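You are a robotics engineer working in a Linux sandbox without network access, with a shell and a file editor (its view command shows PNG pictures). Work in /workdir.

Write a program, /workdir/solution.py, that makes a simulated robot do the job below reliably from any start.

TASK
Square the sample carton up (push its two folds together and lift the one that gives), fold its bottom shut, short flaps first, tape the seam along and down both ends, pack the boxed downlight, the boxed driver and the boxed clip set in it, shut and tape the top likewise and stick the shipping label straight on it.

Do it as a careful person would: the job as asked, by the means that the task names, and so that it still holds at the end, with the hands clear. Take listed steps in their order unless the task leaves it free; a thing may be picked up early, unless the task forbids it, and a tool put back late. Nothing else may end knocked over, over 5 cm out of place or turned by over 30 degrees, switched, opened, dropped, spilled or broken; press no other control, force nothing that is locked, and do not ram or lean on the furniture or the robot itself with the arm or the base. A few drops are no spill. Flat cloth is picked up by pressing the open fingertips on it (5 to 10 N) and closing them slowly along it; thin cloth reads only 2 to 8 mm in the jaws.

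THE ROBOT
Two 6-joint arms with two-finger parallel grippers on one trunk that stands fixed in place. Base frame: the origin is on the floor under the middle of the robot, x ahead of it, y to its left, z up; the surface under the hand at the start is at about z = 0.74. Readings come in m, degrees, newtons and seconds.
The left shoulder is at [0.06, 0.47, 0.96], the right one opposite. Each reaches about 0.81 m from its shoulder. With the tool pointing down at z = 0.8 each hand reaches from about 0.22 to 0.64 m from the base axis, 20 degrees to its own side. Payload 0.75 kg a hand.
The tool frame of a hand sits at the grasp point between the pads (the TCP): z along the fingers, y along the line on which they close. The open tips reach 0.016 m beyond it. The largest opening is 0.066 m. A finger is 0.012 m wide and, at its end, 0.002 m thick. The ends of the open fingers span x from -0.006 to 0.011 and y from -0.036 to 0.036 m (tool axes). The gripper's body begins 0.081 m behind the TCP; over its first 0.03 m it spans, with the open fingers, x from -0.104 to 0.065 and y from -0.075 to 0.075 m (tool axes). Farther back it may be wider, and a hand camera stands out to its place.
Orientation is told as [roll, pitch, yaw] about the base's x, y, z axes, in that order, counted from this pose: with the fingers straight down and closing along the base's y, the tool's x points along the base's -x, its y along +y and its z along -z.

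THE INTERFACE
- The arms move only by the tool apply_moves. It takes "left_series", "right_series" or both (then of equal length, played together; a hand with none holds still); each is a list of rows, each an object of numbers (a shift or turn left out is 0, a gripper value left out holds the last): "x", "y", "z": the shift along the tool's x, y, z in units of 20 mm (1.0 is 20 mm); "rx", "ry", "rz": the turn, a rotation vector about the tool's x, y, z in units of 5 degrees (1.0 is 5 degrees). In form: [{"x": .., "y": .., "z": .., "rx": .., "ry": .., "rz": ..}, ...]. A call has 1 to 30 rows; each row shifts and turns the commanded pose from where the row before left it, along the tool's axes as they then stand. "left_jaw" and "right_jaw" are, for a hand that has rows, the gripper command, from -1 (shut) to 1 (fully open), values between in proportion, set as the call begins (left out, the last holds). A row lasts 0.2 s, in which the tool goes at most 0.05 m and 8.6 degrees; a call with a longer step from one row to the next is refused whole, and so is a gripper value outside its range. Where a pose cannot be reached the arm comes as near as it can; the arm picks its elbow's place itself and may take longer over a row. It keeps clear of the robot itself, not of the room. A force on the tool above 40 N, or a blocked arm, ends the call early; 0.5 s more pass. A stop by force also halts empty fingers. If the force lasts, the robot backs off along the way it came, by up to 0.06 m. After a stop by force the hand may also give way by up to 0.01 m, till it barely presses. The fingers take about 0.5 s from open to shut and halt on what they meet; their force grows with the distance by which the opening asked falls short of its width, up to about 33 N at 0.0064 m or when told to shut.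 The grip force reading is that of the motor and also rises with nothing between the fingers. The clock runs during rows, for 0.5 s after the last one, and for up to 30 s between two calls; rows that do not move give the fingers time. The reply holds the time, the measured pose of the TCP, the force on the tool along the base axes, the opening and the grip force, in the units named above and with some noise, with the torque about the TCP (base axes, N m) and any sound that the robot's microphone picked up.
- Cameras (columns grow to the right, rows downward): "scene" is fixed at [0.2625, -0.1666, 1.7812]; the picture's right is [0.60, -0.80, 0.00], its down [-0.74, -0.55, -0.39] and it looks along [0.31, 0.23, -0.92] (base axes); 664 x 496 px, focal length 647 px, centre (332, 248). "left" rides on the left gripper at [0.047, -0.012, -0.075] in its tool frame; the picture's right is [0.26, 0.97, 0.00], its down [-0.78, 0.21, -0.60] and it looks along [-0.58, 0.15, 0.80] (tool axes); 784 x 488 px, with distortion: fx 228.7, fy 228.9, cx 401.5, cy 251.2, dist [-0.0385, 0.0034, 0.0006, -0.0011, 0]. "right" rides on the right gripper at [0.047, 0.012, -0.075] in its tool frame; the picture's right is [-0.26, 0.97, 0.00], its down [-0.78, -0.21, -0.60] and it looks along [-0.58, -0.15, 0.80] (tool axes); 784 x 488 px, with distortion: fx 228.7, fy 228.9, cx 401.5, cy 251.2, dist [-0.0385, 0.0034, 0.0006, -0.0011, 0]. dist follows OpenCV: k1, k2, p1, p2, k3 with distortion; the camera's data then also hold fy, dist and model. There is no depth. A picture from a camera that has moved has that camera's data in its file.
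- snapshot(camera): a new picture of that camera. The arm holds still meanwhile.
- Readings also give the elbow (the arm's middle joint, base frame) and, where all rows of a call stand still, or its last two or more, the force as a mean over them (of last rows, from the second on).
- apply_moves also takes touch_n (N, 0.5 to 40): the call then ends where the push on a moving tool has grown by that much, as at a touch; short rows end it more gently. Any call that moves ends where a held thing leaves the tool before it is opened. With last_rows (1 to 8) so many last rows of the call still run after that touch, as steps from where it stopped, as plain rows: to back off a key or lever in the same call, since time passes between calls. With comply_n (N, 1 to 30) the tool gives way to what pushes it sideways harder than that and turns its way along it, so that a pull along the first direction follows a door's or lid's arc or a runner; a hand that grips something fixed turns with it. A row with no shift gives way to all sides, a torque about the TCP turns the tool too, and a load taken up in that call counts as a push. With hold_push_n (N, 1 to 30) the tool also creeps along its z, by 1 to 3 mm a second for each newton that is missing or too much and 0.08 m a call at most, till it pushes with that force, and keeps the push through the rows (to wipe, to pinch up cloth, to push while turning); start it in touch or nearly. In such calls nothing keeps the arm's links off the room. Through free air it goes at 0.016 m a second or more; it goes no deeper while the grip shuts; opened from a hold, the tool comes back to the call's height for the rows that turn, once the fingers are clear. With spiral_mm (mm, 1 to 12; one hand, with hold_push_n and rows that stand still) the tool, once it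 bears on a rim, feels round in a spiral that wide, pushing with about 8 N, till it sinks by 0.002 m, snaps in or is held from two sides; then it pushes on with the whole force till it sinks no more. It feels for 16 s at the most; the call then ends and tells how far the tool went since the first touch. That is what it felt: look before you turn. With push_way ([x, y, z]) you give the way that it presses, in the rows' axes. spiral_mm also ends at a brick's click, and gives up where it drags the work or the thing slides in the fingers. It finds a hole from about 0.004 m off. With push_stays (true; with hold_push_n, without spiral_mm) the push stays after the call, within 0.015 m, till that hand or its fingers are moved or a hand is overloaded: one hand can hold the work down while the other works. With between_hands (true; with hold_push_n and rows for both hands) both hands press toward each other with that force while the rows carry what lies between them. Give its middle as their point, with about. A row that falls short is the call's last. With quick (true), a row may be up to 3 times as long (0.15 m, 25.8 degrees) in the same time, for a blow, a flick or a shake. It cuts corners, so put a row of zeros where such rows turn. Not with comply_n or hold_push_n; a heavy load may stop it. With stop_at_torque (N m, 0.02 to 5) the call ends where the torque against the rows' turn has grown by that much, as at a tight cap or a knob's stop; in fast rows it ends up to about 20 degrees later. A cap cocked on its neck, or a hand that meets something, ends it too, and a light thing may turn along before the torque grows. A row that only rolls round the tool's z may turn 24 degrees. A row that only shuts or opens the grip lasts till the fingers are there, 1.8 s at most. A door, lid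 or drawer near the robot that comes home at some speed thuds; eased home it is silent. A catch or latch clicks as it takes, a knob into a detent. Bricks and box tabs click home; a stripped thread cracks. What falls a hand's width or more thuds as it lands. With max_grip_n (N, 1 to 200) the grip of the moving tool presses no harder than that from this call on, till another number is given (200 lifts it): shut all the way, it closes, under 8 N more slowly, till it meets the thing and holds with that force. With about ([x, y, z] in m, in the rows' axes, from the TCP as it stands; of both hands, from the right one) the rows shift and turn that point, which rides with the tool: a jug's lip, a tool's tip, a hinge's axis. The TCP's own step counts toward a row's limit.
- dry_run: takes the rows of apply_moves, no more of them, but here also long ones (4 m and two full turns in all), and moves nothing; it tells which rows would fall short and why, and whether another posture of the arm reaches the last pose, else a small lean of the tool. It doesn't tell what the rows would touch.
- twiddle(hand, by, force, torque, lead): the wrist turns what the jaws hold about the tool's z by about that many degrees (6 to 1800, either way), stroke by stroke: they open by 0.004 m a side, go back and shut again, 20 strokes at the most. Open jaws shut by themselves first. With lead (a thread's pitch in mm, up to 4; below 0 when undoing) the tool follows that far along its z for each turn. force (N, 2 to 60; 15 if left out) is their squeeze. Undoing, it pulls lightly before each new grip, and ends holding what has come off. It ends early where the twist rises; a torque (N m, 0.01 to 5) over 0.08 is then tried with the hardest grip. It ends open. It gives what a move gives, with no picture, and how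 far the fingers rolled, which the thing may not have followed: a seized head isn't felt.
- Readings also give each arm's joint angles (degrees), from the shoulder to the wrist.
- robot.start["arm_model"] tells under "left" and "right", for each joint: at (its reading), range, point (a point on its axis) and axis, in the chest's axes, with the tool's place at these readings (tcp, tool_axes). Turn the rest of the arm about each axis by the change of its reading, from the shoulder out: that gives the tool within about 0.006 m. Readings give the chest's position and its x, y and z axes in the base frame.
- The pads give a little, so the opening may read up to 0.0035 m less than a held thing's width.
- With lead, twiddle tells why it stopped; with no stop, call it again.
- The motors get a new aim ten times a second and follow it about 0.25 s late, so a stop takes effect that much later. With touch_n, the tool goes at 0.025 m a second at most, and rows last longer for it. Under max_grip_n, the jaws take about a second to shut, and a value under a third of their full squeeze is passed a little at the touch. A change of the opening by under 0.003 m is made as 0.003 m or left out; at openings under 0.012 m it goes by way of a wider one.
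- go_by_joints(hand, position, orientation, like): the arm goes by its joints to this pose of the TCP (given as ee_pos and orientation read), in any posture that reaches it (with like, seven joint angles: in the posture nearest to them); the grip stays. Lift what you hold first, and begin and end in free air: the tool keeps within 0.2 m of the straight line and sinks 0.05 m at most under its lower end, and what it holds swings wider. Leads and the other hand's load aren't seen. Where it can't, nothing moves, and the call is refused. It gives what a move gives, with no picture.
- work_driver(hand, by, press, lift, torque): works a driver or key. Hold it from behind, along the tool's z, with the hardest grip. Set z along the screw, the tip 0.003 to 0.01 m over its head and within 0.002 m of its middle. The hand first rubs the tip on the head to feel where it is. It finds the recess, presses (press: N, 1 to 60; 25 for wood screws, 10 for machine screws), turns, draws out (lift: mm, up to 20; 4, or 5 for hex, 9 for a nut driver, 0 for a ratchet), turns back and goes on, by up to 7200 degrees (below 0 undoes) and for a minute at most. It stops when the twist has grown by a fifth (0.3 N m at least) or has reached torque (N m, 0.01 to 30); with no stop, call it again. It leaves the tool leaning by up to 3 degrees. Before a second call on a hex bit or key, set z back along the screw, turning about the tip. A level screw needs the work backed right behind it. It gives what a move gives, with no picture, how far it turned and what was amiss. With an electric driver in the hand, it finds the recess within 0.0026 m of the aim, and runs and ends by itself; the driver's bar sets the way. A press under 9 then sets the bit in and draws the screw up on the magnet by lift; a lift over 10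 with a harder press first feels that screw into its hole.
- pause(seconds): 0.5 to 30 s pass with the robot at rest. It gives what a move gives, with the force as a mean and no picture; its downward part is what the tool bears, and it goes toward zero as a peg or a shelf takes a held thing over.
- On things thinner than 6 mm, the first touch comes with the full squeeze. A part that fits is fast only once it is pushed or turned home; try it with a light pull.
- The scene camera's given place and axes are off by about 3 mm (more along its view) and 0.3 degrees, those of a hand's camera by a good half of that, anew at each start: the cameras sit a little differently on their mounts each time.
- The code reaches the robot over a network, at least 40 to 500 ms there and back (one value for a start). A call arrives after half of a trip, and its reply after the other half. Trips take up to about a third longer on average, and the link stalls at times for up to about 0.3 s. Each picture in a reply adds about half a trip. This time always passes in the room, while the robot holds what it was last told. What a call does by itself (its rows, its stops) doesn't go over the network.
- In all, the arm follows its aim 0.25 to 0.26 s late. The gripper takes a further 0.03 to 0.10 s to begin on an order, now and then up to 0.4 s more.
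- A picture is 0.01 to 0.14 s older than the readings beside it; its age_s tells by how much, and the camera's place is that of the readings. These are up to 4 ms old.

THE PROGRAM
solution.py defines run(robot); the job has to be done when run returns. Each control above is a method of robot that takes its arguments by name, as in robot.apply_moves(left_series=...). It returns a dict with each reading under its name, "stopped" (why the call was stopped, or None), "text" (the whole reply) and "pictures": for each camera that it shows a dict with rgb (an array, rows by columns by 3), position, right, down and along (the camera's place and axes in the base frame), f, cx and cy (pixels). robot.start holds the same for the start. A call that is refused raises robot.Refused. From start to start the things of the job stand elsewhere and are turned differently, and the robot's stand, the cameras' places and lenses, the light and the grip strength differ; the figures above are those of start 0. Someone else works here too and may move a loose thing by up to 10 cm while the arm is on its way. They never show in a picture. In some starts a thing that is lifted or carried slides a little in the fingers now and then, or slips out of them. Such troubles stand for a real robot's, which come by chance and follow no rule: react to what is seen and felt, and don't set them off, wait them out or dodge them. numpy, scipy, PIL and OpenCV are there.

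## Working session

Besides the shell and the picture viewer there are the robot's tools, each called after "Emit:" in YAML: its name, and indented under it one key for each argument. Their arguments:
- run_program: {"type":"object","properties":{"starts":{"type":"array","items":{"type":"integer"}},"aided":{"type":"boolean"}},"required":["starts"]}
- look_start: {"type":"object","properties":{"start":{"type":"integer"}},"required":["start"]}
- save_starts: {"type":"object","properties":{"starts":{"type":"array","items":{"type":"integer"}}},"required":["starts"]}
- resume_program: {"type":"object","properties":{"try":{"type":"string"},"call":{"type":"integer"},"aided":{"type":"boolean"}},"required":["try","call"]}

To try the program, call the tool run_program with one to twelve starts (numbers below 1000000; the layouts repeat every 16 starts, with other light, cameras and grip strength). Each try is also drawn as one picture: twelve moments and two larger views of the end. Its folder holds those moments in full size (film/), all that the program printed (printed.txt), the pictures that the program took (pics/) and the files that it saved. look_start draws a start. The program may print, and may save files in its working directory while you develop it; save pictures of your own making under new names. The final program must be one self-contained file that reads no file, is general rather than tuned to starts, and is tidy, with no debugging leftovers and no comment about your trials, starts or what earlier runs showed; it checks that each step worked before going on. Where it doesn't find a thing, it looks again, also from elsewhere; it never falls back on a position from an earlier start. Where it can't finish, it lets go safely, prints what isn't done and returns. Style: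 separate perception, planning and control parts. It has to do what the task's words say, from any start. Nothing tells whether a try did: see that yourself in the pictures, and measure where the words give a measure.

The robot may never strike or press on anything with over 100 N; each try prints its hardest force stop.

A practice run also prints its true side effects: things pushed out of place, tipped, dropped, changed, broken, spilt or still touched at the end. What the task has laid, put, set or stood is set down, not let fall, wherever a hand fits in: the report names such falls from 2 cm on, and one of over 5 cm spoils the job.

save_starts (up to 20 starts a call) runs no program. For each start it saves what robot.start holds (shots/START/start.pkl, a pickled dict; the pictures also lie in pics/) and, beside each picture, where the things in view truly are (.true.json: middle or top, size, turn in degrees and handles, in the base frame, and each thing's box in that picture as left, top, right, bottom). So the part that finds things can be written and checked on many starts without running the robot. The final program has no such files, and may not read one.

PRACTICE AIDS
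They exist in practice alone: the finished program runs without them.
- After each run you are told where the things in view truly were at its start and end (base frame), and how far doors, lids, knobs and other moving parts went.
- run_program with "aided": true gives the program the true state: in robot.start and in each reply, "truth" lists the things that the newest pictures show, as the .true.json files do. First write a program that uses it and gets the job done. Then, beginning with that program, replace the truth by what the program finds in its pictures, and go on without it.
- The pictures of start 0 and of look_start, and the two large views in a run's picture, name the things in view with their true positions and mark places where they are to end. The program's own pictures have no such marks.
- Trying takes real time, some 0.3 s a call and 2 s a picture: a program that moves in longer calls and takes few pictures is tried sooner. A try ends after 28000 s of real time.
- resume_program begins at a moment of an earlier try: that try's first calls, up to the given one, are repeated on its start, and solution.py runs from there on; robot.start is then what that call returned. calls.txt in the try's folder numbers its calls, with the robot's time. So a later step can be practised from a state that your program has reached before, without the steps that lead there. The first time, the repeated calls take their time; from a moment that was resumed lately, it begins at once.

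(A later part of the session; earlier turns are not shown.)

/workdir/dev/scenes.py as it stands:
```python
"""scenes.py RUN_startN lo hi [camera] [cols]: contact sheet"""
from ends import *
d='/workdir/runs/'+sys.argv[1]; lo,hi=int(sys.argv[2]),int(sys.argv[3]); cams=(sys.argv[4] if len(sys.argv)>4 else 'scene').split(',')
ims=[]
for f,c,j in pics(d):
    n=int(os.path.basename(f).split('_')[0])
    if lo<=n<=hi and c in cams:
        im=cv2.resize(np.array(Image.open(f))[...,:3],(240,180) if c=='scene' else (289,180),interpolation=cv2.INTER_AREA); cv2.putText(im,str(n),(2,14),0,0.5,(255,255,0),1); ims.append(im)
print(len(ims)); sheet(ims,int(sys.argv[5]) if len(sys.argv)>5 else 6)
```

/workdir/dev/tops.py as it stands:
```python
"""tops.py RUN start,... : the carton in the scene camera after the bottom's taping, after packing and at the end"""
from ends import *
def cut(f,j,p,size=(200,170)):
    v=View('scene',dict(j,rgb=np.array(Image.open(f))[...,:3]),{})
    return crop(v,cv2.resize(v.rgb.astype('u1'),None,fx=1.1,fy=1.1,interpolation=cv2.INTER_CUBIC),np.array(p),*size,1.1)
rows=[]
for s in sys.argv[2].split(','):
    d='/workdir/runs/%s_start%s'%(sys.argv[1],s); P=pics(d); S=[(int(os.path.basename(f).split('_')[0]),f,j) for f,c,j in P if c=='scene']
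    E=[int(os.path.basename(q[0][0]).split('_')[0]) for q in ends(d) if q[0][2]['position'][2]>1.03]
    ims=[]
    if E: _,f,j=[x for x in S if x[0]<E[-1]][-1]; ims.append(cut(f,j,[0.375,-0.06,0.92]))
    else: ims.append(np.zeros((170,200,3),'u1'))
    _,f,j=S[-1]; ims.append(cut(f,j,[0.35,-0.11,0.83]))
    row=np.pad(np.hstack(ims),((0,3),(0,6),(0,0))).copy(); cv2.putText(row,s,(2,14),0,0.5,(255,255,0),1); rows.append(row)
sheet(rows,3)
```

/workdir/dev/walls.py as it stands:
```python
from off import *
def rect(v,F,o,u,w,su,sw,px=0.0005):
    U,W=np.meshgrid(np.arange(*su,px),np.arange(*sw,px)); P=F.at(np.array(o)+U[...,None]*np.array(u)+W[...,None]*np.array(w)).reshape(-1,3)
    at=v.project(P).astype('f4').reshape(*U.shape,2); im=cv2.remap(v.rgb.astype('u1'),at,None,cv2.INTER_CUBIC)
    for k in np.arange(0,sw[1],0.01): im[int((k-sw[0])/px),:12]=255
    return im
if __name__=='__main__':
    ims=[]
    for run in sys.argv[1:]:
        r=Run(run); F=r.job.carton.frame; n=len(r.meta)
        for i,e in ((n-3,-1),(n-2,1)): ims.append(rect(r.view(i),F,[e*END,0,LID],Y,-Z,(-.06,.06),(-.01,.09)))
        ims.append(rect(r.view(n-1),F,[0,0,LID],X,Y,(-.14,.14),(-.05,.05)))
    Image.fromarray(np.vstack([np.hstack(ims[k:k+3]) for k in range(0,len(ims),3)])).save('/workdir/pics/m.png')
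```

Emit:
run_program:
  starts: [461,462,463,465,466,467,468,469,470,471,472,473]

```text
start 461: the program ran to its end; ended at 1927 s after 850 calls; force stops 0; side effects: none; picture: runs/121_start461/film.png
truly, at the start (base frame, m): sample carton middle [0.35, -0.073, 0.742], turned -103.0 degrees; boxed downlight middle [0.545, 0.239, 0.761], turned 69.0 degrees; sample carton inside top [0.306, -0.063, 0.828], turned -103.0 degrees; boxed driver middle [0.356, 0.312, 0.756], turned 36.0 degrees; boxed clip set middle [0.263, 0.189, 0.755], turned -166.0 degrees; shipping label middle [0.723, -0.276, 0.815], turned -102.0 degrees; sample carton left bottom flap middle [0.27, -0.019, 0.749], turned to 0.0 degrees (shut 90.0, open 0.0); sample carton left wall middle [0.357, -0.039, 0.749], turned to 2.0 degrees (shut 90.0, open 0.0); sample carton back wall middle [0.312, -0.239, 0.752], turned to 178.0 degrees (shut 90.0, open 0.0); sample carton back bottom flap middle [0.22, -0.218, 0.752], turned to 0.0 degrees (shut 90.0, open 0.0); sample carton front bottom flap middle [0.258, -0.052, 0.742], turned to 0.0 degrees (shut 90.0, open 0.0); sample carton back top flap middle [0.403, -0.259, 0.752], turned to 0.0 degrees (shut 90.0, open 0.0); sample carton front top flap middle [0.441, -0.094, 0.742], turned to 0.0 degrees (shut 90.0, open 0.0); sample carton left top flap middle [0.445, -0.059, 0.749], turned to 0.0 degrees (shut 90.0, open 0.0); red tape gun middle [0.482, -0.422, 0.769], turned 10.0 degrees
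truly, at the end (base frame, m): sample carton middle [0.348, -0.118, 0.792], turned 150.0 degrees; shipping label middle [0.367, -0.075, 0.845], turned -119.0 degrees; red tape gun middle [0.485, -0.424, 0.769], turned 10.0 degrees
truly, parts that move: sample carton left bottom flap turns from 90 (shut) to 0 (open) degrees: 0 at the start, 0 to 153.3 on the way, 89.7 at the end; sample carton left wall turns from 90 (shut) to 0 (open) degrees: 2 at the start, 2 to 135 on the way, 87.9 at the end; sample carton back wall turns from 90 (shut) to 0 (open) degrees: 178 at the start, 45 to 178 on the way, 92.1 at the end; sample carton back bottom flap turns from 90 (shut) to 0 (open) degrees: 0 at the start, -0.6 to 90.4 on the way, 90 at the end; sample carton front bottom flap turns from 90 (shut) to 0 (open) degrees: 0 at the start, 0 to 90.4 on the way, 90 at the end; sample carton back top flap turns from 90 (shut) to 0 (open) degrees: 0 at the start, -1.9 to 90.3 on the way, 89.9 at the end; sample carton front top flap turns from 90 (shut) to 0 (open) degrees: 0 at the start, -3 to 90.3 on the way, 90.1 at the end; sample carton left top flap turns from 90 (shut) to 0 (open) degrees: 0 at the start, 0 to 124.4 on the way, 89.9 at the end
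The carton is packed, taped and labelled.

start 462: the program ran to its end; ended at 1813 s after 842 calls; force stops 0; side effects: none; picture: runs/121_start462/film.png
truly, at the start (base frame, m): sample carton middle [0.413, -0.025, 0.742], turned -68.0 degrees; boxed downlight middle [0.536, 0.162, 0.761], turned -4.0 degrees; sample carton inside top [0.372, -0.042, 0.828], turned -68.0 degrees; boxed driver middle [0.61, 0.044, 0.756], turned -107.0 degrees; boxed clip set middle [0.585, 0.306, 0.755], turned -115.0 degrees; shipping label middle [0.68, -0.275, 0.815], turned -115.0 degrees; sample carton left wall middle [0.4, 0.008, 0.749], turned to 2.0 degrees (shut 90.0, open 0.0); sample carton left bottom flap middle [0.316, -0.026, 0.749], turned to 0.0 degrees (shut 90.0, open 0.0); sample carton left top flap middle [0.483, 0.042, 0.749], turned to 0.0 degrees (shut 90.0, open 0.0); sample carton front bottom flap middle [0.326, -0.06, 0.742], turned to 0.0 degrees (shut 90.0, open 0.0); sample carton front top flap middle [0.5, 0.011, 0.742], turned to 0.0 degrees (shut 90.0, open 0.0); sample carton back bottom flap middle [0.39, -0.217, 0.752], turned to 0.0 degrees (shut 90.0, open 0.0); sample carton back wall middle [0.477, -0.182, 0.752], turned to 178.0 degrees (shut 90.0, open 0.0); red tape gun middle [0.371, -0.418, 0.769], turned 6.0 degrees; sample carton back top flap middle [0.564, -0.147, 0.752], turned to 0.0 degrees (shut 90.0, open 0.0); leaflet middle [0.764, 0.056, 0.873], turned -90.0 degrees
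truly, at the end (base frame, m): sample carton middle [0.344, -0.119, 0.792], turned 151.0 degrees; shipping label middle [0.362, -0.074, 0.845], turned -120.0 degrees; red tape gun middle [0.371, -0.415, 0.769], turned 7.0 degrees
truly, parts that move: sample carton left wall turns from 90 (shut) to 0 (open) degrees: 2 at the start, 2 to 135 on the way, 88.2 at the end; sample carton left bottom flap turns from 90 (shut) to 0 (open) degrees: 0 at the start, 0 to 154 on the way, 89.7 at the end; sample carton left top flap turns from 90 (shut) to 0 (open) degrees: 0 at the start, 0 to 122.6 on the way, 89.8 at the end; sample carton front bottom flap turns from 90 (shut) to 0 (open) degrees: 0 at the start, -0.1 to 90.4 on the way, 90 at the end; sample carton front top flap turns from 90 (shut) to 0 (open) degrees: 0 at the start, -2.8 to 90.3 on the way, 90.1 at the end; sample carton back bottom flap turns from 90 (shut) to 0 (open) degrees: 0 at the start, 0 to 90.4 on the way, 90 at the end; sample carton back wall turns from 90 (shut) to 0 (open) degrees: 178 at the start, 45 to 178 on the way, 91.8 at the end; sample carton back top flap turns from 90 (shut) to 0 (open) degrees: 0 at the start, -1.3 to 90.3 on the way, 89.9 at the end
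The carton is packed, taped and labelled.

start 463: the program ran to its end; ended at 1807 s after 853 calls; force stops 0; side effects: none; picture: runs/121_start463/film.png
truly, at the start (base frame, m): boxed downlight middle [0.574, 0.36, 0.761], turned 77.0 degrees; sample carton inside top [0.396, 0.07, 0.828], turned -95.0 degrees; boxed driver middle [0.454, 0.291, 0.756], turned -92.0 degrees; boxed clip set middle [0.341, 0.255, 0.755], turned 166.0 degrees; shipping label middle [0.705, -0.274, 0.815], turned -112.0 degrees; sample carton back bottom flap middle [0.332, -0.095, 0.752], turned to 0.0 degrees (shut 90.0, open 0.0); sample carton front bottom flap middle [0.347, 0.075, 0.742], turned to 0.0 degrees (shut 90.0, open 0.0); sample carton back wall middle [0.426, -0.103, 0.752], turned to 178.0 degrees (shut 90.0, open 0.0); sample carton left bottom flap middle [0.354, 0.109, 0.749], turned to 0.0 degrees (shut 90.0, open 0.0); sample carton left wall middle [0.444, 0.101, 0.749], turned to 2.0 degrees (shut 90.0, open 0.0); sample carton back top flap middle [0.519, -0.111, 0.752], turned to 0.0 degrees (shut 90.0, open 0.0); sample carton left top flap middle [0.534, 0.093, 0.749], turned to 0.0 degrees (shut 90.0, open 0.0); sample carton front top flap middle [0.534, 0.058, 0.742], turned to 0.0 degrees (shut 90.0, open 0.0)
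truly, at the end (base frame, m): sample carton middle [0.344, -0.124, 0.792], turned 150.0 degrees; shipping label middle [0.359, -0.079, 0.845], turned -119.0 degrees; red tape gun middle [0.439, -0.358, 0.769], turned 8.0 degrees
truly, parts that move: sample carton back bottom flap turns from 90 (shut) to 0 (open) degrees: 0 at the start, -0.3 to 90.4 on the way, 90 at the end; sample carton front bottom flap turns from 90 (shut) to 0 (open) degrees: 0 at the start, 0 to 90.4 on the way, 90 at the end; sample carton back wall turns from 90 (shut) to 0 (open) degrees: 178 at the start, 45 to 178 on the way, 92.2 at the end; sample carton left bottom flap turns from 90 (shut) to 0 (open) degrees: 0 at the start, 0 to 153.9 on the way, 89.7 at the end; sample carton left wall turns from 90 (shut) to 0 (open) degrees: 2 at the start, 2 to 135 on the way, 87.8 at the end; sample carton back top flap turns from 90 (shut) to 0 (open) degrees: 0 at the start, -3 to 90.3 on the way, 89.9 at the end; sample carton left top flap turns from 90 (shut) to 0 (open) degrees: 0 at the start, 0 to 122.7 on the way, 89.9 at the end; sample carton front top flap turns from 90 (shut) to 0 (open) degrees: 0 at the start, -3.2 to 90.3 on the way, 90.1 at the end
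Trouble: the driver has been moved
The carton is packed, taped and labelled.

start 465: the program ran to its end; ended at 1914 s after 851 calls; force stops 0; side effects: none; picture: runs/121_start465/film.png
truly, at the start (base frame, m): sample carton middle [0.471, 0.014, 0.742], turned -125.0 degrees; boxed downlight middle [0.456, 0.383, 0.761], turned -96.0 degrees; sample carton inside top [0.434, 0.04, 0.828], turned -125.0 degrees; boxed driver middle [0.34, 0.224, 0.756], turned 52.0 degrees; boxed clip set middle [0.237, 0.282, 0.755], turned -101.0 degrees; shipping label middle [0.686, -0.228, 0.815], turned -74.0 degrees; sample carton back bottom flap middle [0.296, -0.071, 0.752], turned to 0.0 degrees (shut 90.0, open 0.0); sample carton back wall middle [0.373, -0.125, 0.752], turned to 178.0 degrees (shut 90.0, open 0.0); sample carton back top flap middle [0.45, -0.179, 0.752], turned to 0.0 degrees (shut 90.0, open 0.0); sample carton front bottom flap middle [0.394, 0.068, 0.742], turned to 0.0 degrees (shut 90.0, open 0.0); sample carton left bottom flap middle [0.417, 0.094, 0.749], turned to 0.0 degrees (shut 90.0, open 0.0); sample carton left wall middle [0.491, 0.043, 0.749], turned to 2.0 degrees (shut 90.0, open 0.0); sample carton front top flap middle [0.547, -0.04, 0.742], turned to 0.0 degrees (shut 90.0, open 0.0); sample carton left top flap middle [0.564, -0.009, 0.749], turned to 0.0 degrees (shut 90.0, open 0.0); leaflet middle [0.756, 0.128, 0.873], turned -89.0 degrees; red tape gun middle [0.451, -0.434, 0.769], turned -6.0 degrees
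truly, at the end (base frame, m): sample carton middle [0.343, -0.116, 0.792], turned 151.0 degrees; shipping label middle [0.36, -0.074, 0.845], turned -119.0 degrees; red tape gun middle [0.447, -0.437, 0.769], turned -3.0 degrees
truly, parts that move: sample carton back bottom flap turns from 90 (shut) to 0 (open) degrees: 0 at the start, 0 to 90.4 on the way, 90 at the end; sample carton back wall turns from 90 (shut) to 0 (open) degrees: 178 at the start, 45 to 178 on the way, 92.2 at the end; sample carton back top flap turns from 90 (shut) to 0 (open) degrees: 0 at the start, -1.3 to 90.3 on the way, 89.9 at the end; sample carton front bottom flap turns from 90 (shut) to 0 (open) degrees: 0 at the start, -0.1 to 90.4 on the way, 90 at the end; sample carton left bottom flap turns from 90 (shut) to 0 (open) degrees: 0 at the start, 0 to 154.5 on the way, 89.7 at the end; sample carton left wall turns from 90 (shut) to 0 (open) degrees: 2 at the start, 2 to 135 on the way, 87.8 at the end; sample carton front top flap turns from 90 (shut) to 0 (open) degrees: 0 at the start, -2.6 to 90.3 on the way, 90.1 at the end; sample carton left top flap turns from 90 (shut) to 0 (open) degrees: 0 at the start, 0 to 124.4 on the way, 89.9 at the end
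The carton is packed, taped and labelled.

start 466: the program ran to its end; ended at 1842 s after 892 calls; force stops 0; side effects: none; picture: runs/121_start466/film.png
truly, at the start (base frame, m): boxed downlight middle [0.459, 0.278, 0.761], turned -105.0 degrees; sample carton inside top [0.33, -0.019, 0.828], turned -90.0 degrees; boxed driver middle [0.582, -0.021, 0.756], turned 45.0 degrees; boxed clip set middle [0.221, 0.209, 0.755], turned -92.0 degrees; shipping label middle [0.61, -0.304, 0.815], turned -90.0 degrees; sample carton back wall middle [0.375, -0.189, 0.752], turned to 178.0 degrees (shut 90.0, open 0.0); sample carton back bottom flap middle [0.281, -0.189, 0.752], turned to 0.0 degrees (shut 90.0, open 0.0); sample carton front bottom flap middle [0.281, -0.019, 0.742], turned to 0.0 degrees (shut 90.0, open 0.0); sample carton left bottom flap middle [0.285, 0.016, 0.749], turned to 0.0 degrees (shut 90.0, open 0.0); sample carton left wall middle [0.375, 0.016, 0.749], turned to 2.0 degrees (shut 90.0, open 0.0); sample carton back top flap middle [0.469, -0.189, 0.752], turned to 0.0 degrees (shut 90.0, open 0.0); sample carton front top flap middle [0.469, -0.019, 0.742], turned to 0.0 degrees (shut 90.0, open 0.0); sample carton left top flap middle [0.465, 0.016, 0.749], turned to 0.0 degrees (shut 90.0, open 0.0); red tape gun middle [0.399, -0.457, 0.769], turned 5.0 degrees; label feeder middle [0.636, -0.304, 0.777], turned -90.0 degrees
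truly, at the end (base frame, m): sample carton middle [0.345, -0.12, 0.792], turned 151.0 degrees; shipping label middle [0.363, -0.077, 0.845], turned -119.0 degrees; red tape gun middle [0.395, -0.45, 0.769], turned 7.0 degrees
truly, parts that move: sample carton back wall turns from 90 (shut) to 0 (open) degrees: 178 at the start, 45 to 178 on the way, 92.2 at the end; sample carton back bottom flap turns from 90 (shut) to 0 (open) degrees: 0 at the start, -0.1 to 90.4 on the way, 89.7 at the end; sample carton front bottom flap turns from 90 (shut) to 0 (open) degrees: 0 at the start, 0 to 90.4 on the way, 90 at the end; sample carton left bottom flap turns from 90 (shut) to 0 (open) degrees: 0 at the start, 0 to 153.8 on the way, 89.7 at the end; sample carton left wall turns from 90 (shut) to 0 (open) degrees: 2 at the start, 2 to 135 on the way, 87.8 at the end; sample carton back top flap turns from 90 (shut) to 0 (open) degrees: 0 at the start, -1.7 to 90.3 on the way, 89.9 at the end; sample carton front top flap turns from 90 (shut) to 0 (open) degrees: 0 at the start, -1.8 to 90.3 on the way, 90.1 at the end; sample carton left top flap turns from 90 (shut) to 0 (open) degrees: 0 at the start, 0 to 124.5 on the way, 89.9 at the end
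Trouble: a move was stopped: stopped in row 4 (right hand): the held thing left the tool; the commanded pose is now the measured one
The carton is packed, taped and labelled.

start 467: the program ran to its end; ended at 1711 s after 815 calls; force stops 0; side effects: none; picture: runs/121_start467/film.png
truly, at the start (base frame, m): sample carton middle [0.375, -0.019, 0.742], turned -90.0 degrees; boxed downlight middle [0.511, 0.307, 0.761], turned -18.0 degrees; sample carton inside top [0.33, -0.019, 0.828], turned -90.0 degrees; boxed driver middle [0.406, 0.17, 0.756], turned 120.0 degrees; boxed clip set middle [0.256, 0.273, 0.755], turned -83.0 degrees; shipping label middle [0.61, -0.304, 0.815], turned -90.0 degrees; sample carton front bottom flap middle [0.281, -0.019, 0.742], turned to 0.0 degrees (shut 90.0, open 0.0); sample carton left wall middle [0.375, 0.016, 0.749], turned to 2.0 degrees (shut 90.0, open 0.0); sample carton left bottom flap middle [0.285, 0.016, 0.749], turned to 0.0 degrees (shut 90.0, open 0.0); sample carton back bottom flap middle [0.281, -0.189, 0.752], turned to 0.0 degrees (shut 90.0, open 0.0); sample carton left top flap middle [0.465, 0.016, 0.749], turned to 0.0 degrees (shut 90.0, open 0.0); sample carton back wall middle [0.375, -0.189, 0.752], turned to 178.0 degrees (shut 90.0, open 0.0); sample carton front top flap middle [0.469, -0.019, 0.742], turned to 0.0 degrees (shut 90.0, open 0.0); sample carton back top flap middle [0.469, -0.189, 0.752], turned to 0.0 degrees (shut 90.0, open 0.0)
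truly, at the end (base frame, m): sample carton middle [0.342, -0.12, 0.792], turned 150.0 degrees; shipping label middle [0.36, -0.078, 0.845], turned -120.0 degrees; red tape gun middle [0.396, -0.459, 0.769], turned 6.0 degrees
truly, parts that move: sample carton front bottom flap turns from 90 (shut) to 0 (open) degrees: 0 at the start, -0.4 to 90.4 on the way, 90 at the end; sample carton left wall turns from 90 (shut) to 0 (open) degrees: 2 at the start, 2 to 135 on the way, 87.9 at the end; sample carton left bottom flap turns from 90 (shut) to 0 (open) degrees: 0 at the start, 0 to 154.1 on the way, 89.7 at the end; sample carton back bottom flap turns from 90 (shut) to 0 (open) degrees: 0 at the start, -0.3 to 90.4 on the way, 89.8 at the end; sample carton left top flap turns from 90 (shut) to 0 (open) degrees: 0 at the start, 0 to 122.5 on the way, 89.8 at the end; sample carton back wall turns from 90 (shut) to 0 (open) degrees: 178 at the start, 45 to 178 on the way, 92.1 at the end; sample carton front top flap turns from 90 (shut) to 0 (open) degrees: 0 at the start, -2.4 to 90.3 on the way, 90.1 at the end; sample carton back top flap turns from 90 (shut) to 0 (open) degrees: 0 at the start, -1.8 to 90.3 on the way, 89.9 at the end
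The carton is packed, taped and labelled.

start 468: the program ran to its end; ended at 1866 s after 828 calls; force stops 0; side effects: none; picture: runs/121_start468/film.png
truly, at the start (base frame, m): sample carton middle [0.394, -0.026, 0.742], turned -96.0 degrees; boxed downlight middle [0.493, 0.248, 0.761], turned -69.0 degrees; sample carton inside top [0.35, -0.021, 0.828], turned -96.0 degrees; boxed driver middle [0.589, 0.053, 0.756], turned 93.0 degrees; boxed clip set middle [0.275, 0.23, 0.755], turned 177.0 degrees; shipping label middle [0.584, -0.246, 0.815], turned -89.0 degrees; sample carton left bottom flap middle [0.308, 0.019, 0.749], turned to 0.0 degrees (shut 90.0, open 0.0); sample carton back bottom flap middle [0.282, -0.185, 0.752], turned to 0.0 degrees (shut 90.0, open 0.0); sample carton back wall middle [0.376, -0.195, 0.752], turned to 178.0 degrees (shut 90.0, open 0.0); sample carton front bottom flap middle [0.301, -0.016, 0.742], turned to 0.0 degrees (shut 90.0, open 0.0); sample carton left wall middle [0.398, 0.009, 0.749], turned to 2.0 degrees (shut 90.0, open 0.0); sample carton back top flap middle [0.469, -0.205, 0.752], turned to 0.0 degrees (shut 90.0, open 0.0); sample carton front top flap middle [0.487, -0.036, 0.742], turned to 0.0 degrees (shut 90.0, open 0.0); sample carton left top flap middle [0.487, -0.001, 0.749], turned to 0.0 degrees (shut 90.0, open 0.0); label feeder middle [0.61, -0.246, 0.777], turned -89.0 degrees; leaflet middle [0.73, 0.047, 0.873], turned -91.0 degrees
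truly, at the end (base frame, m): sample carton middle [0.344, -0.121, 0.792], turned 151.0 degrees; shipping label middle [0.362, -0.078, 0.845], turned -120.0 degrees; red tape gun middle [0.453, -0.425, 0.769], turned 7.0 degrees
truly, parts that move: sample carton left bottom flap turns from 90 (shut) to 0 (open) degrees: 0 at the start, 0 to 154.3 on the way, 89.7 at the end; sample carton back bottom flap turns from 90 (shut) to 0 (open) degrees: 0 at the start, -0.4 to 90.4 on the way, 89.8 at the end; sample carton back wall turns from 90 (shut) to 0 (open) degrees: 178 at the start, 45 to 178 on the way, 92 at the end; sample carton front bottom flap turns from 90 (shut) to 0 (open) degrees: 0 at the start, -0.3 to 90.4 on the way, 90 at the end; sample carton left wall turns from 90 (shut) to 0 (open) degrees: 2 at the start, 2 to 135 on the way, 88 at the end; sample carton back top flap turns from 90 (shut) to 0 (open) degrees: 0 at the start, -1.3 to 90.3 on the way, 89.9 at the end; sample carton front top flap turns from 90 (shut) to 0 (open) degrees: 0 at the start, -2.2 to 90.3 on the way, 90.1 at the end; sample carton left top flap turns from 90 (shut) to 0 (open) degrees: 0 at the start, 0 to 122.7 on the way, 89.8 at the end
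The carton is packed, taped and labelled.

start 469: the program ran to its end; ended at 1727 s after 856 calls; force stops 0; side effects: none; picture: runs/121_start469/film.png
truly, at the start (base frame, m): sample carton middle [0.375, 0.131, 0.742], turned -90.0 degrees; boxed downlight middle [0.588, 0.186, 0.761], turned -106.0 degrees; sample carton inside top [0.33, 0.131, 0.828], turned -90.0 degrees; boxed driver middle [0.493, 0.364, 0.756], turned 97.0 degrees; boxed clip set middle [0.281, 0.358, 0.755], turned -4.0 degrees; shipping label middle [0.61, -0.154, 0.815], turned -90.0 degrees; sample carton back wall middle [0.375, -0.039, 0.752], turned to 178.0 degrees (shut 90.0, open 0.0); sample carton back bottom flap middle [0.281, -0.039, 0.752], turned to 0.0 degrees (shut 90.0, open 0.0); sample carton back top flap middle [0.469, -0.039, 0.752], turned to 0.0 degrees (shut 90.0, open 0.0); sample carton front bottom flap middle [0.281, 0.131, 0.742], turned to 0.0 degrees (shut 90.0, open 0.0); sample carton left wall middle [0.375, 0.166, 0.749], turned to 2.0 degrees (shut 90.0, open 0.0); sample carton left bottom flap middle [0.285, 0.166, 0.749], turned to 0.0 degrees (shut 90.0, open 0.0); sample carton front top flap middle [0.469, 0.131, 0.742], turned to 0.0 degrees (shut 90.0, open 0.0); sample carton left top flap middle [0.465, 0.166, 0.749], turned to 0.0 degrees (shut 90.0, open 0.0); red tape gun middle [0.399, -0.307, 0.769], turned 5.0 degrees; label feeder middle [0.636, -0.154, 0.777], turned -90.0 degrees
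truly, at the end (base frame, m): sample carton middle [0.347, -0.066, 0.792], turned 150.0 degrees; shipping label middle [0.366, -0.024, 0.845], turned -121.0 degrees; red tape gun middle [0.401, -0.307, 0.769], turned 7.0 degrees
truly, parts that move: sample carton back wall turns from 90 (shut) to 0 (open) degrees: 178 at the start, 45 to 178 on the way, 92.2 at the end; sample carton back bottom flap turns from 90 (shut) to 0 (open) degrees: 0 at the start, -0.3 to 90.4 on the way, 90 at the end; sample carton back top flap turns from 90 (shut) to 0 (open) degrees: 0 at the start, -3.8 to 90.3 on the way, 89.9 at the end; sample carton front bottom flap turns from 90 (shut) to 0 (open) degrees: 0 at the start, -0.3 to 90.4 on the way, 90 at the end; sample carton left wall turns from 90 (shut) to 0 (open) degrees: 2 at the start, 2 to 135 on the way, 87.8 at the end; sample carton left bottom flap turns from 90 (shut) to 0 (open) degrees: 0 at the start, 0 to 152.7 on the way, 89.7 at the end; sample carton front top flap turns from 90 (shut) to 0 (open) degrees: 0 at the start, -2.5 to 90.3 on the way, 90.1 at the end; sample carton left top flap turns from 90 (shut) to 0 (open) degrees: 0 at the start, 0 to 119.6 on the way, 89.8 at the end
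The carton is packed, taped and labelled.

start 470: the program ran to its end; ended at 1743 s after 864 calls; force stops 0; side effects: none; picture: runs/121_start470/film.png
truly, at the start (base frame, m): sample carton middle [0.425, -0.069, 0.742], turned -90.0 degrees; boxed downlight middle [0.558, 0.236, 0.761], turned 100.0 degrees; sample carton inside top [0.38, -0.069, 0.828], turned -90.0 degrees; boxed driver middle [0.455, 0.196, 0.756], turned -94.0 degrees; boxed clip set middle [0.348, 0.267, 0.755], turned -172.0 degrees; shipping label middle [0.66, -0.354, 0.815], turned -90.0 degrees; sample carton back bottom flap middle [0.331, -0.239, 0.752], turned to 0.0 degrees (shut 90.0, open 0.0); sample carton left bottom flap middle [0.335, -0.034, 0.749], turned to 0.0 degrees (shut 90.0, open 0.0); sample carton left wall middle [0.425, -0.034, 0.749], turned to 2.0 degrees (shut 90.0, open 0.0); sample carton front bottom flap middle [0.331, -0.069, 0.742], turned to 0.0 degrees (shut 90.0, open 0.0); sample carton back wall middle [0.425, -0.239, 0.752], turned to 178.0 degrees (shut 90.0, open 0.0); sample carton left top flap middle [0.515, -0.034, 0.749], turned to 0.0 degrees (shut 90.0, open 0.0); sample carton front top flap middle [0.519, -0.069, 0.742], turned to 0.0 degrees (shut 90.0, open 0.0); sample carton back top flap middle [0.519, -0.239, 0.752], turned to 0.0 degrees (shut 90.0, open 0.0)
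truly, at the end (base frame, m): sample carton middle [0.35, -0.119, 0.792], turned 150.0 degrees; shipping label middle [0.367, -0.074, 0.845], turned -119.0 degrees; red tape gun middle [0.446, -0.497, 0.769], turned 7.0 degrees
truly, parts that move: sample carton back bottom flap turns from 90 (shut) to 0 (open) degrees: 0 at the start, -0.2 to 90.4 on the way, 90 at the end; sample carton left bottom flap turns from 90 (shut) to 0 (open) degrees: 0 at the start, 0 to 153 on the way, 89.7 at the end; sample carton left wall turns from 90 (shut) to 0 (open) degrees: 2 at the start, 2 to 135 on the way, 87.8 at the end; sample carton front bottom flap turns from 90 (shut) to 0 (open) degrees: 0 at the start, -0.8 to 90.4 on the way, 90 at the end; sample carton back wall turns from 90 (shut) to 0 (open) degrees: 178 at the start, 45 to 178 on the way, 92.2 at the end; sample carton left top flap turns from 90 (shut) to 0 (open) degrees: 0 at the start, 0 to 124.4 on the way, 89.9 at the end; sample carton front top flap turns from 90 (shut) to 0 (open) degrees: 0 at the start, -3.2 to 90.3 on the way, 90.1 at the end; sample carton back top flap turns from 90 (shut) to 0 (open) degrees: 0 at the start, -2.2 to 90.3 on the way, 89.9 at the end
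The carton is packed, taped and labelled.

start 471: the program ran to its end; ended at 1916 s after 858 calls; force stops 0; side effects: none; picture: runs/121_start471/film.png
truly, at the start (base frame, m): sample carton middle [0.407, -0.105, 0.742], turned -85.0 degrees; boxed downlight middle [0.489, 0.127, 0.761], turned 63.0 degrees; sample carton inside top [0.362, -0.109, 0.828], turned -85.0 degrees; boxed driver middle [0.293, 0.184, 0.756], turned -12.0 degrees; boxed clip set middle [0.301, 0.083, 0.755], turned -99.0 degrees; shipping label middle [0.67, -0.392, 0.815], turned -99.0 degrees; sample carton back wall middle [0.421, -0.275, 0.752], turned to 178.0 degrees (shut 90.0, open 0.0); sample carton back top flap middle [0.515, -0.267, 0.752], turned to 0.0 degrees (shut 90.0, open 0.0); sample carton back bottom flap middle [0.328, -0.282, 0.752], turned to 0.0 degrees (shut 90.0, open 0.0); sample carton left bottom flap middle [0.314, -0.078, 0.749], turned to 0.0 degrees (shut 90.0, open 0.0); sample carton left wall middle [0.404, -0.07, 0.749], turned to 2.0 degrees (shut 90.0, open 0.0); sample carton front bottom flap middle [0.313, -0.113, 0.742], turned to 0.0 degrees (shut 90.0, open 0.0); sample carton front top flap middle [0.5, -0.097, 0.742], turned to 0.0 degrees (shut 90.0, open 0.0); label feeder middle [0.696, -0.396, 0.777], turned -99.0 degrees; sample carton left top flap middle [0.493, -0.063, 0.749], turned to 0.0 degrees (shut 90.0, open 0.0); red tape gun middle [0.374, -0.59, 0.769], turned 13.0 degrees
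truly, at the end (base frame, m): sample carton middle [0.356, -0.119, 0.792], turned 151.0 degrees; shipping label middle [0.373, -0.071, 0.845], turned -120.0 degrees; red tape gun middle [0.381, -0.588, 0.769], turned 11.0 degrees
truly, parts that move: sample carton back wall turns from 90 (shut) to 0 (open) degrees: 178 at the start, 45 to 178 on the way, 92.2 at the end; sample carton back top flap turns from 90 (shut) to 0 (open) degrees: 0 at the start, -2 to 90.3 on the way, 89.9 at the end; sample carton back bottom flap turns from 90 (shut) to 0 (open) degrees: 0 at the start, -0.6 to 90.4 on the way, 90 at the end; sample carton left bottom flap turns from 90 (shut) to 0 (open) degrees: 0 at the start, 0 to 154.3 on the way, 89.7 at the end; sample carton left wall turns from 90 (shut) to 0 (open) degrees: 2 at the start, 2 to 135 on the way, 87.8 at the end; sample carton front bottom flap turns from 90 (shut) to 0 (open) degrees: 0 at the start, 0 to 90.4 on the way, 90 at the end; sample carton front top flap turns from 90 (shut) to 0 (open) degrees: 0 at the start, -2.7 to 90.3 on the way, 90.1 at the end; sample carton left top flap turns from 90 (shut) to 0 (open) degrees: 0 at the start, 0 to 124.4 on the way, 89.8 at the end
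Trouble: the downlight has been moved
The carton is packed, taped and labelled.

start 472: the program ran to its end; ended at 1781 s after 790 calls; force stops 0; side effects: none; picture: runs/121_start472/film.png
truly, at the start (base frame, m): sample carton middle [0.391, -0.049, 0.742], turned -79.0 degrees; boxed downlight middle [0.553, 0.284, 0.761], turned 2.0 degrees; sample carton inside top [0.347, -0.058, 0.828], turned -79.0 degrees; boxed driver middle [0.575, 0.043, 0.756], turned -52.0 degrees; boxed clip set middle [0.278, 0.346, 0.755], turned -19.0 degrees; shipping label middle [0.628, -0.265, 0.815], turned -97.0 degrees; sample carton front bottom flap middle [0.299, -0.067, 0.742], turned to 0.0 degrees (shut 90.0, open 0.0); sample carton left bottom flap middle [0.296, -0.032, 0.749], turned to 0.0 degrees (shut 90.0, open 0.0); sample carton left wall middle [0.385, -0.015, 0.749], turned to 2.0 degrees (shut 90.0, open 0.0); sample carton back bottom flap middle [0.33, -0.234, 0.752], turned to 0.0 degrees (shut 90.0, open 0.0); sample carton back wall middle [0.423, -0.216, 0.752], turned to 178.0 degrees (shut 90.0, open 0.0); sample carton left top flap middle [0.473, 0.002, 0.749], turned to 0.0 degrees (shut 90.0, open 0.0); sample carton front top flap middle [0.483, -0.032, 0.742], turned to 0.0 degrees (shut 90.0, open 0.0); sample carton back top flap middle [0.515, -0.199, 0.752], turned to 0.0 degrees (shut 90.0, open 0.0); label feeder middle [0.653, -0.268, 0.777], turned -97.0 degrees; leaflet middle [0.764, 0.056, 0.873], turned -90.0 degrees
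truly, at the end (base frame, m): sample carton middle [0.354, -0.117, 0.792], turned 150.0 degrees; shipping label middle [0.372, -0.074, 0.845], turned -119.0 degrees; red tape gun middle [0.486, -0.481, 0.769], turned -6.0 degrees
truly, parts that move: sample carton front bottom flap turns from 90 (shut) to 0 (open) degrees: 0 at the start, 0 to 90.4 on the way, 90 at the end; sample carton left bottom flap turns from 90 (shut) to 0 (open) degrees: 0 at the start, 0 to 154.2 on the way, 89.7 at the end; sample carton left wall turns from 90 (shut) to 0 (open) degrees: 2 at the start, 2 to 135 on the way, 87.8 at the end; sample carton back bottom flap turns from 90 (shut) to 0 (open) degrees: 0 at the start, -0.5 to 90.4 on the way, 89.7 at the end; sample carton back wall turns from 90 (shut) to 0 (open) degrees: 178 at the start, 45 to 178 on the way, 92.2 at the end; sample carton left top flap turns from 90 (shut) to 0 (open) degrees: 0 at the start, 0 to 121 on the way, 89.9 at the end; sample carton front top flap turns from 90 (shut) to 0 (open) degrees: 0 at the start, -2.3 to 90.3 on the way, 90.2 at the end; sample carton back top flap turns from 90 (shut) to 0 (open) degrees: 0 at the start, -3.2 to 90.3 on the way, 90 at the end
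The carton is packed, taped and labelled.

start 473: the program ran to its end; ended at 1686 s after 858 calls; force stops 0; side effects: none; picture: runs/121_start473/film.png
truly, at the start (base frame, m): sample carton middle [0.375, -0.019, 0.742], turned -90.0 degrees; boxed downlight middle [0.545, 0.195, 0.761], turned -158.0 degrees; sample carton inside top [0.33, -0.019, 0.828], turned -90.0 degrees; boxed driver middle [0.396, 0.333, 0.756], turned -171.0 degrees; boxed clip set middle [0.391, 0.218, 0.755], turned 64.0 degrees; shipping label middle [0.61, -0.304, 0.815], turned -90.0 degrees; sample carton back bottom flap middle [0.281, -0.189, 0.752], turned to 0.0 degrees (shut 90.0, open 0.0); sample carton back wall middle [0.375, -0.189, 0.752], turned to 178.0 degrees (shut 90.0, open 0.0); sample carton front bottom flap middle [0.281, -0.019, 0.742], turned to 0.0 degrees (shut 90.0, open 0.0); sample carton back top flap middle [0.469, -0.189, 0.752], turned to 0.0 degrees (shut 90.0, open 0.0); sample carton left bottom flap middle [0.285, 0.016, 0.749], turned to 0.0 degrees (shut 90.0, open 0.0); sample carton left wall middle [0.375, 0.016, 0.749], turned to 2.0 degrees (shut 90.0, open 0.0); sample carton front top flap middle [0.469, -0.019, 0.742], turned to 0.0 degrees (shut 90.0, open 0.0); sample carton left top flap middle [0.465, 0.016, 0.749], turned to 0.0 degrees (shut 90.0, open 0.0); red tape gun middle [0.399, -0.457, 0.769], turned 5.0 degrees
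truly, at the end (base frame, m): sample carton middle [0.346, -0.12, 0.792], turned 149.0 degrees; shipping label middle [0.366, -0.078, 0.845], turned -120.0 degrees; red tape gun middle [0.393, -0.45, 0.769], turned 7.0 degrees
truly, parts that move: sample carton back bottom flap turns from 90 (shut) to 0 (open) degrees: 0 at the start, -0.2 to 90.4 on the way, 90 at the end; sample carton back wall turns from 90 (shut) to 0 (open) degrees: 178 at the start, 45 to 178 on the way, 92.2 at the end; sample carton front bottom flap turns from 90 (shut) to 0 (open) degrees: 0 at the start, 0 to 90.4 on the way, 90 at the end; sample carton back top flap turns from 90 (shut) to 0 (open) degrees: 0 at the start, -1.5 to 90.3 on the way, 89.9 at the end; sample carton left bottom flap turns from 90 (shut) to 0 (open) degrees: 0 at the start, 0 to 153.6 on the way, 89.7 at the end; sample carton left wall turns from 90 (shut) to 0 (open) degrees: 2 at the start, 2 to 135 on the way, 87.8 at the end; sample carton front top flap turns from 90 (shut) to 0 (open) degrees: 0 at the start, -3 to 90.3 on the way, 90.1 at the end; sample carton left top flap turns from 90 (shut) to 0 (open) degrees: 0 at the start, 0 to 124.4 on the way, 89.9 at the end
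Trouble: the clip set has been moved
The carton is packed, taped and labelled.
```

```bash
cd /workdir; S=461,462,463,465,466,467,468,469,470,471,472,473; ./py dev/tops.py 121 $S >/dev/null; cp pics/m.png pics/m_tops.png; ./py dev/ends.py 121 $S; cp pics/m.png pics/m_ends.png; ./py dev/scenes.py 121_start466 0 900 scene 10; cp pics/m.png pics/m_a.png; cmp solution.py dev/final_120.py && echo unchanged
```

```text
461 ['449_right.png', '817_right.png']
462 ['439_right.png', '803_right.png']
463 ['431_right.png', '816_right.png']
465 ['447_right.png', '815_right.png']
466 ['490_right.png', '854_right.png']
467 ['393_right.png', '776_right.png']
468 ['440_right.png', '792_right.png']
469 ['433_right.png', '820_right.png']
470 ['458_right.png', '827_right.png']
471 ['476_right.png', '826_right.png']
472 ['405_right.png', '762_right.png']
473 ['455_right.png', '824_right.png']
72
unchanged
```

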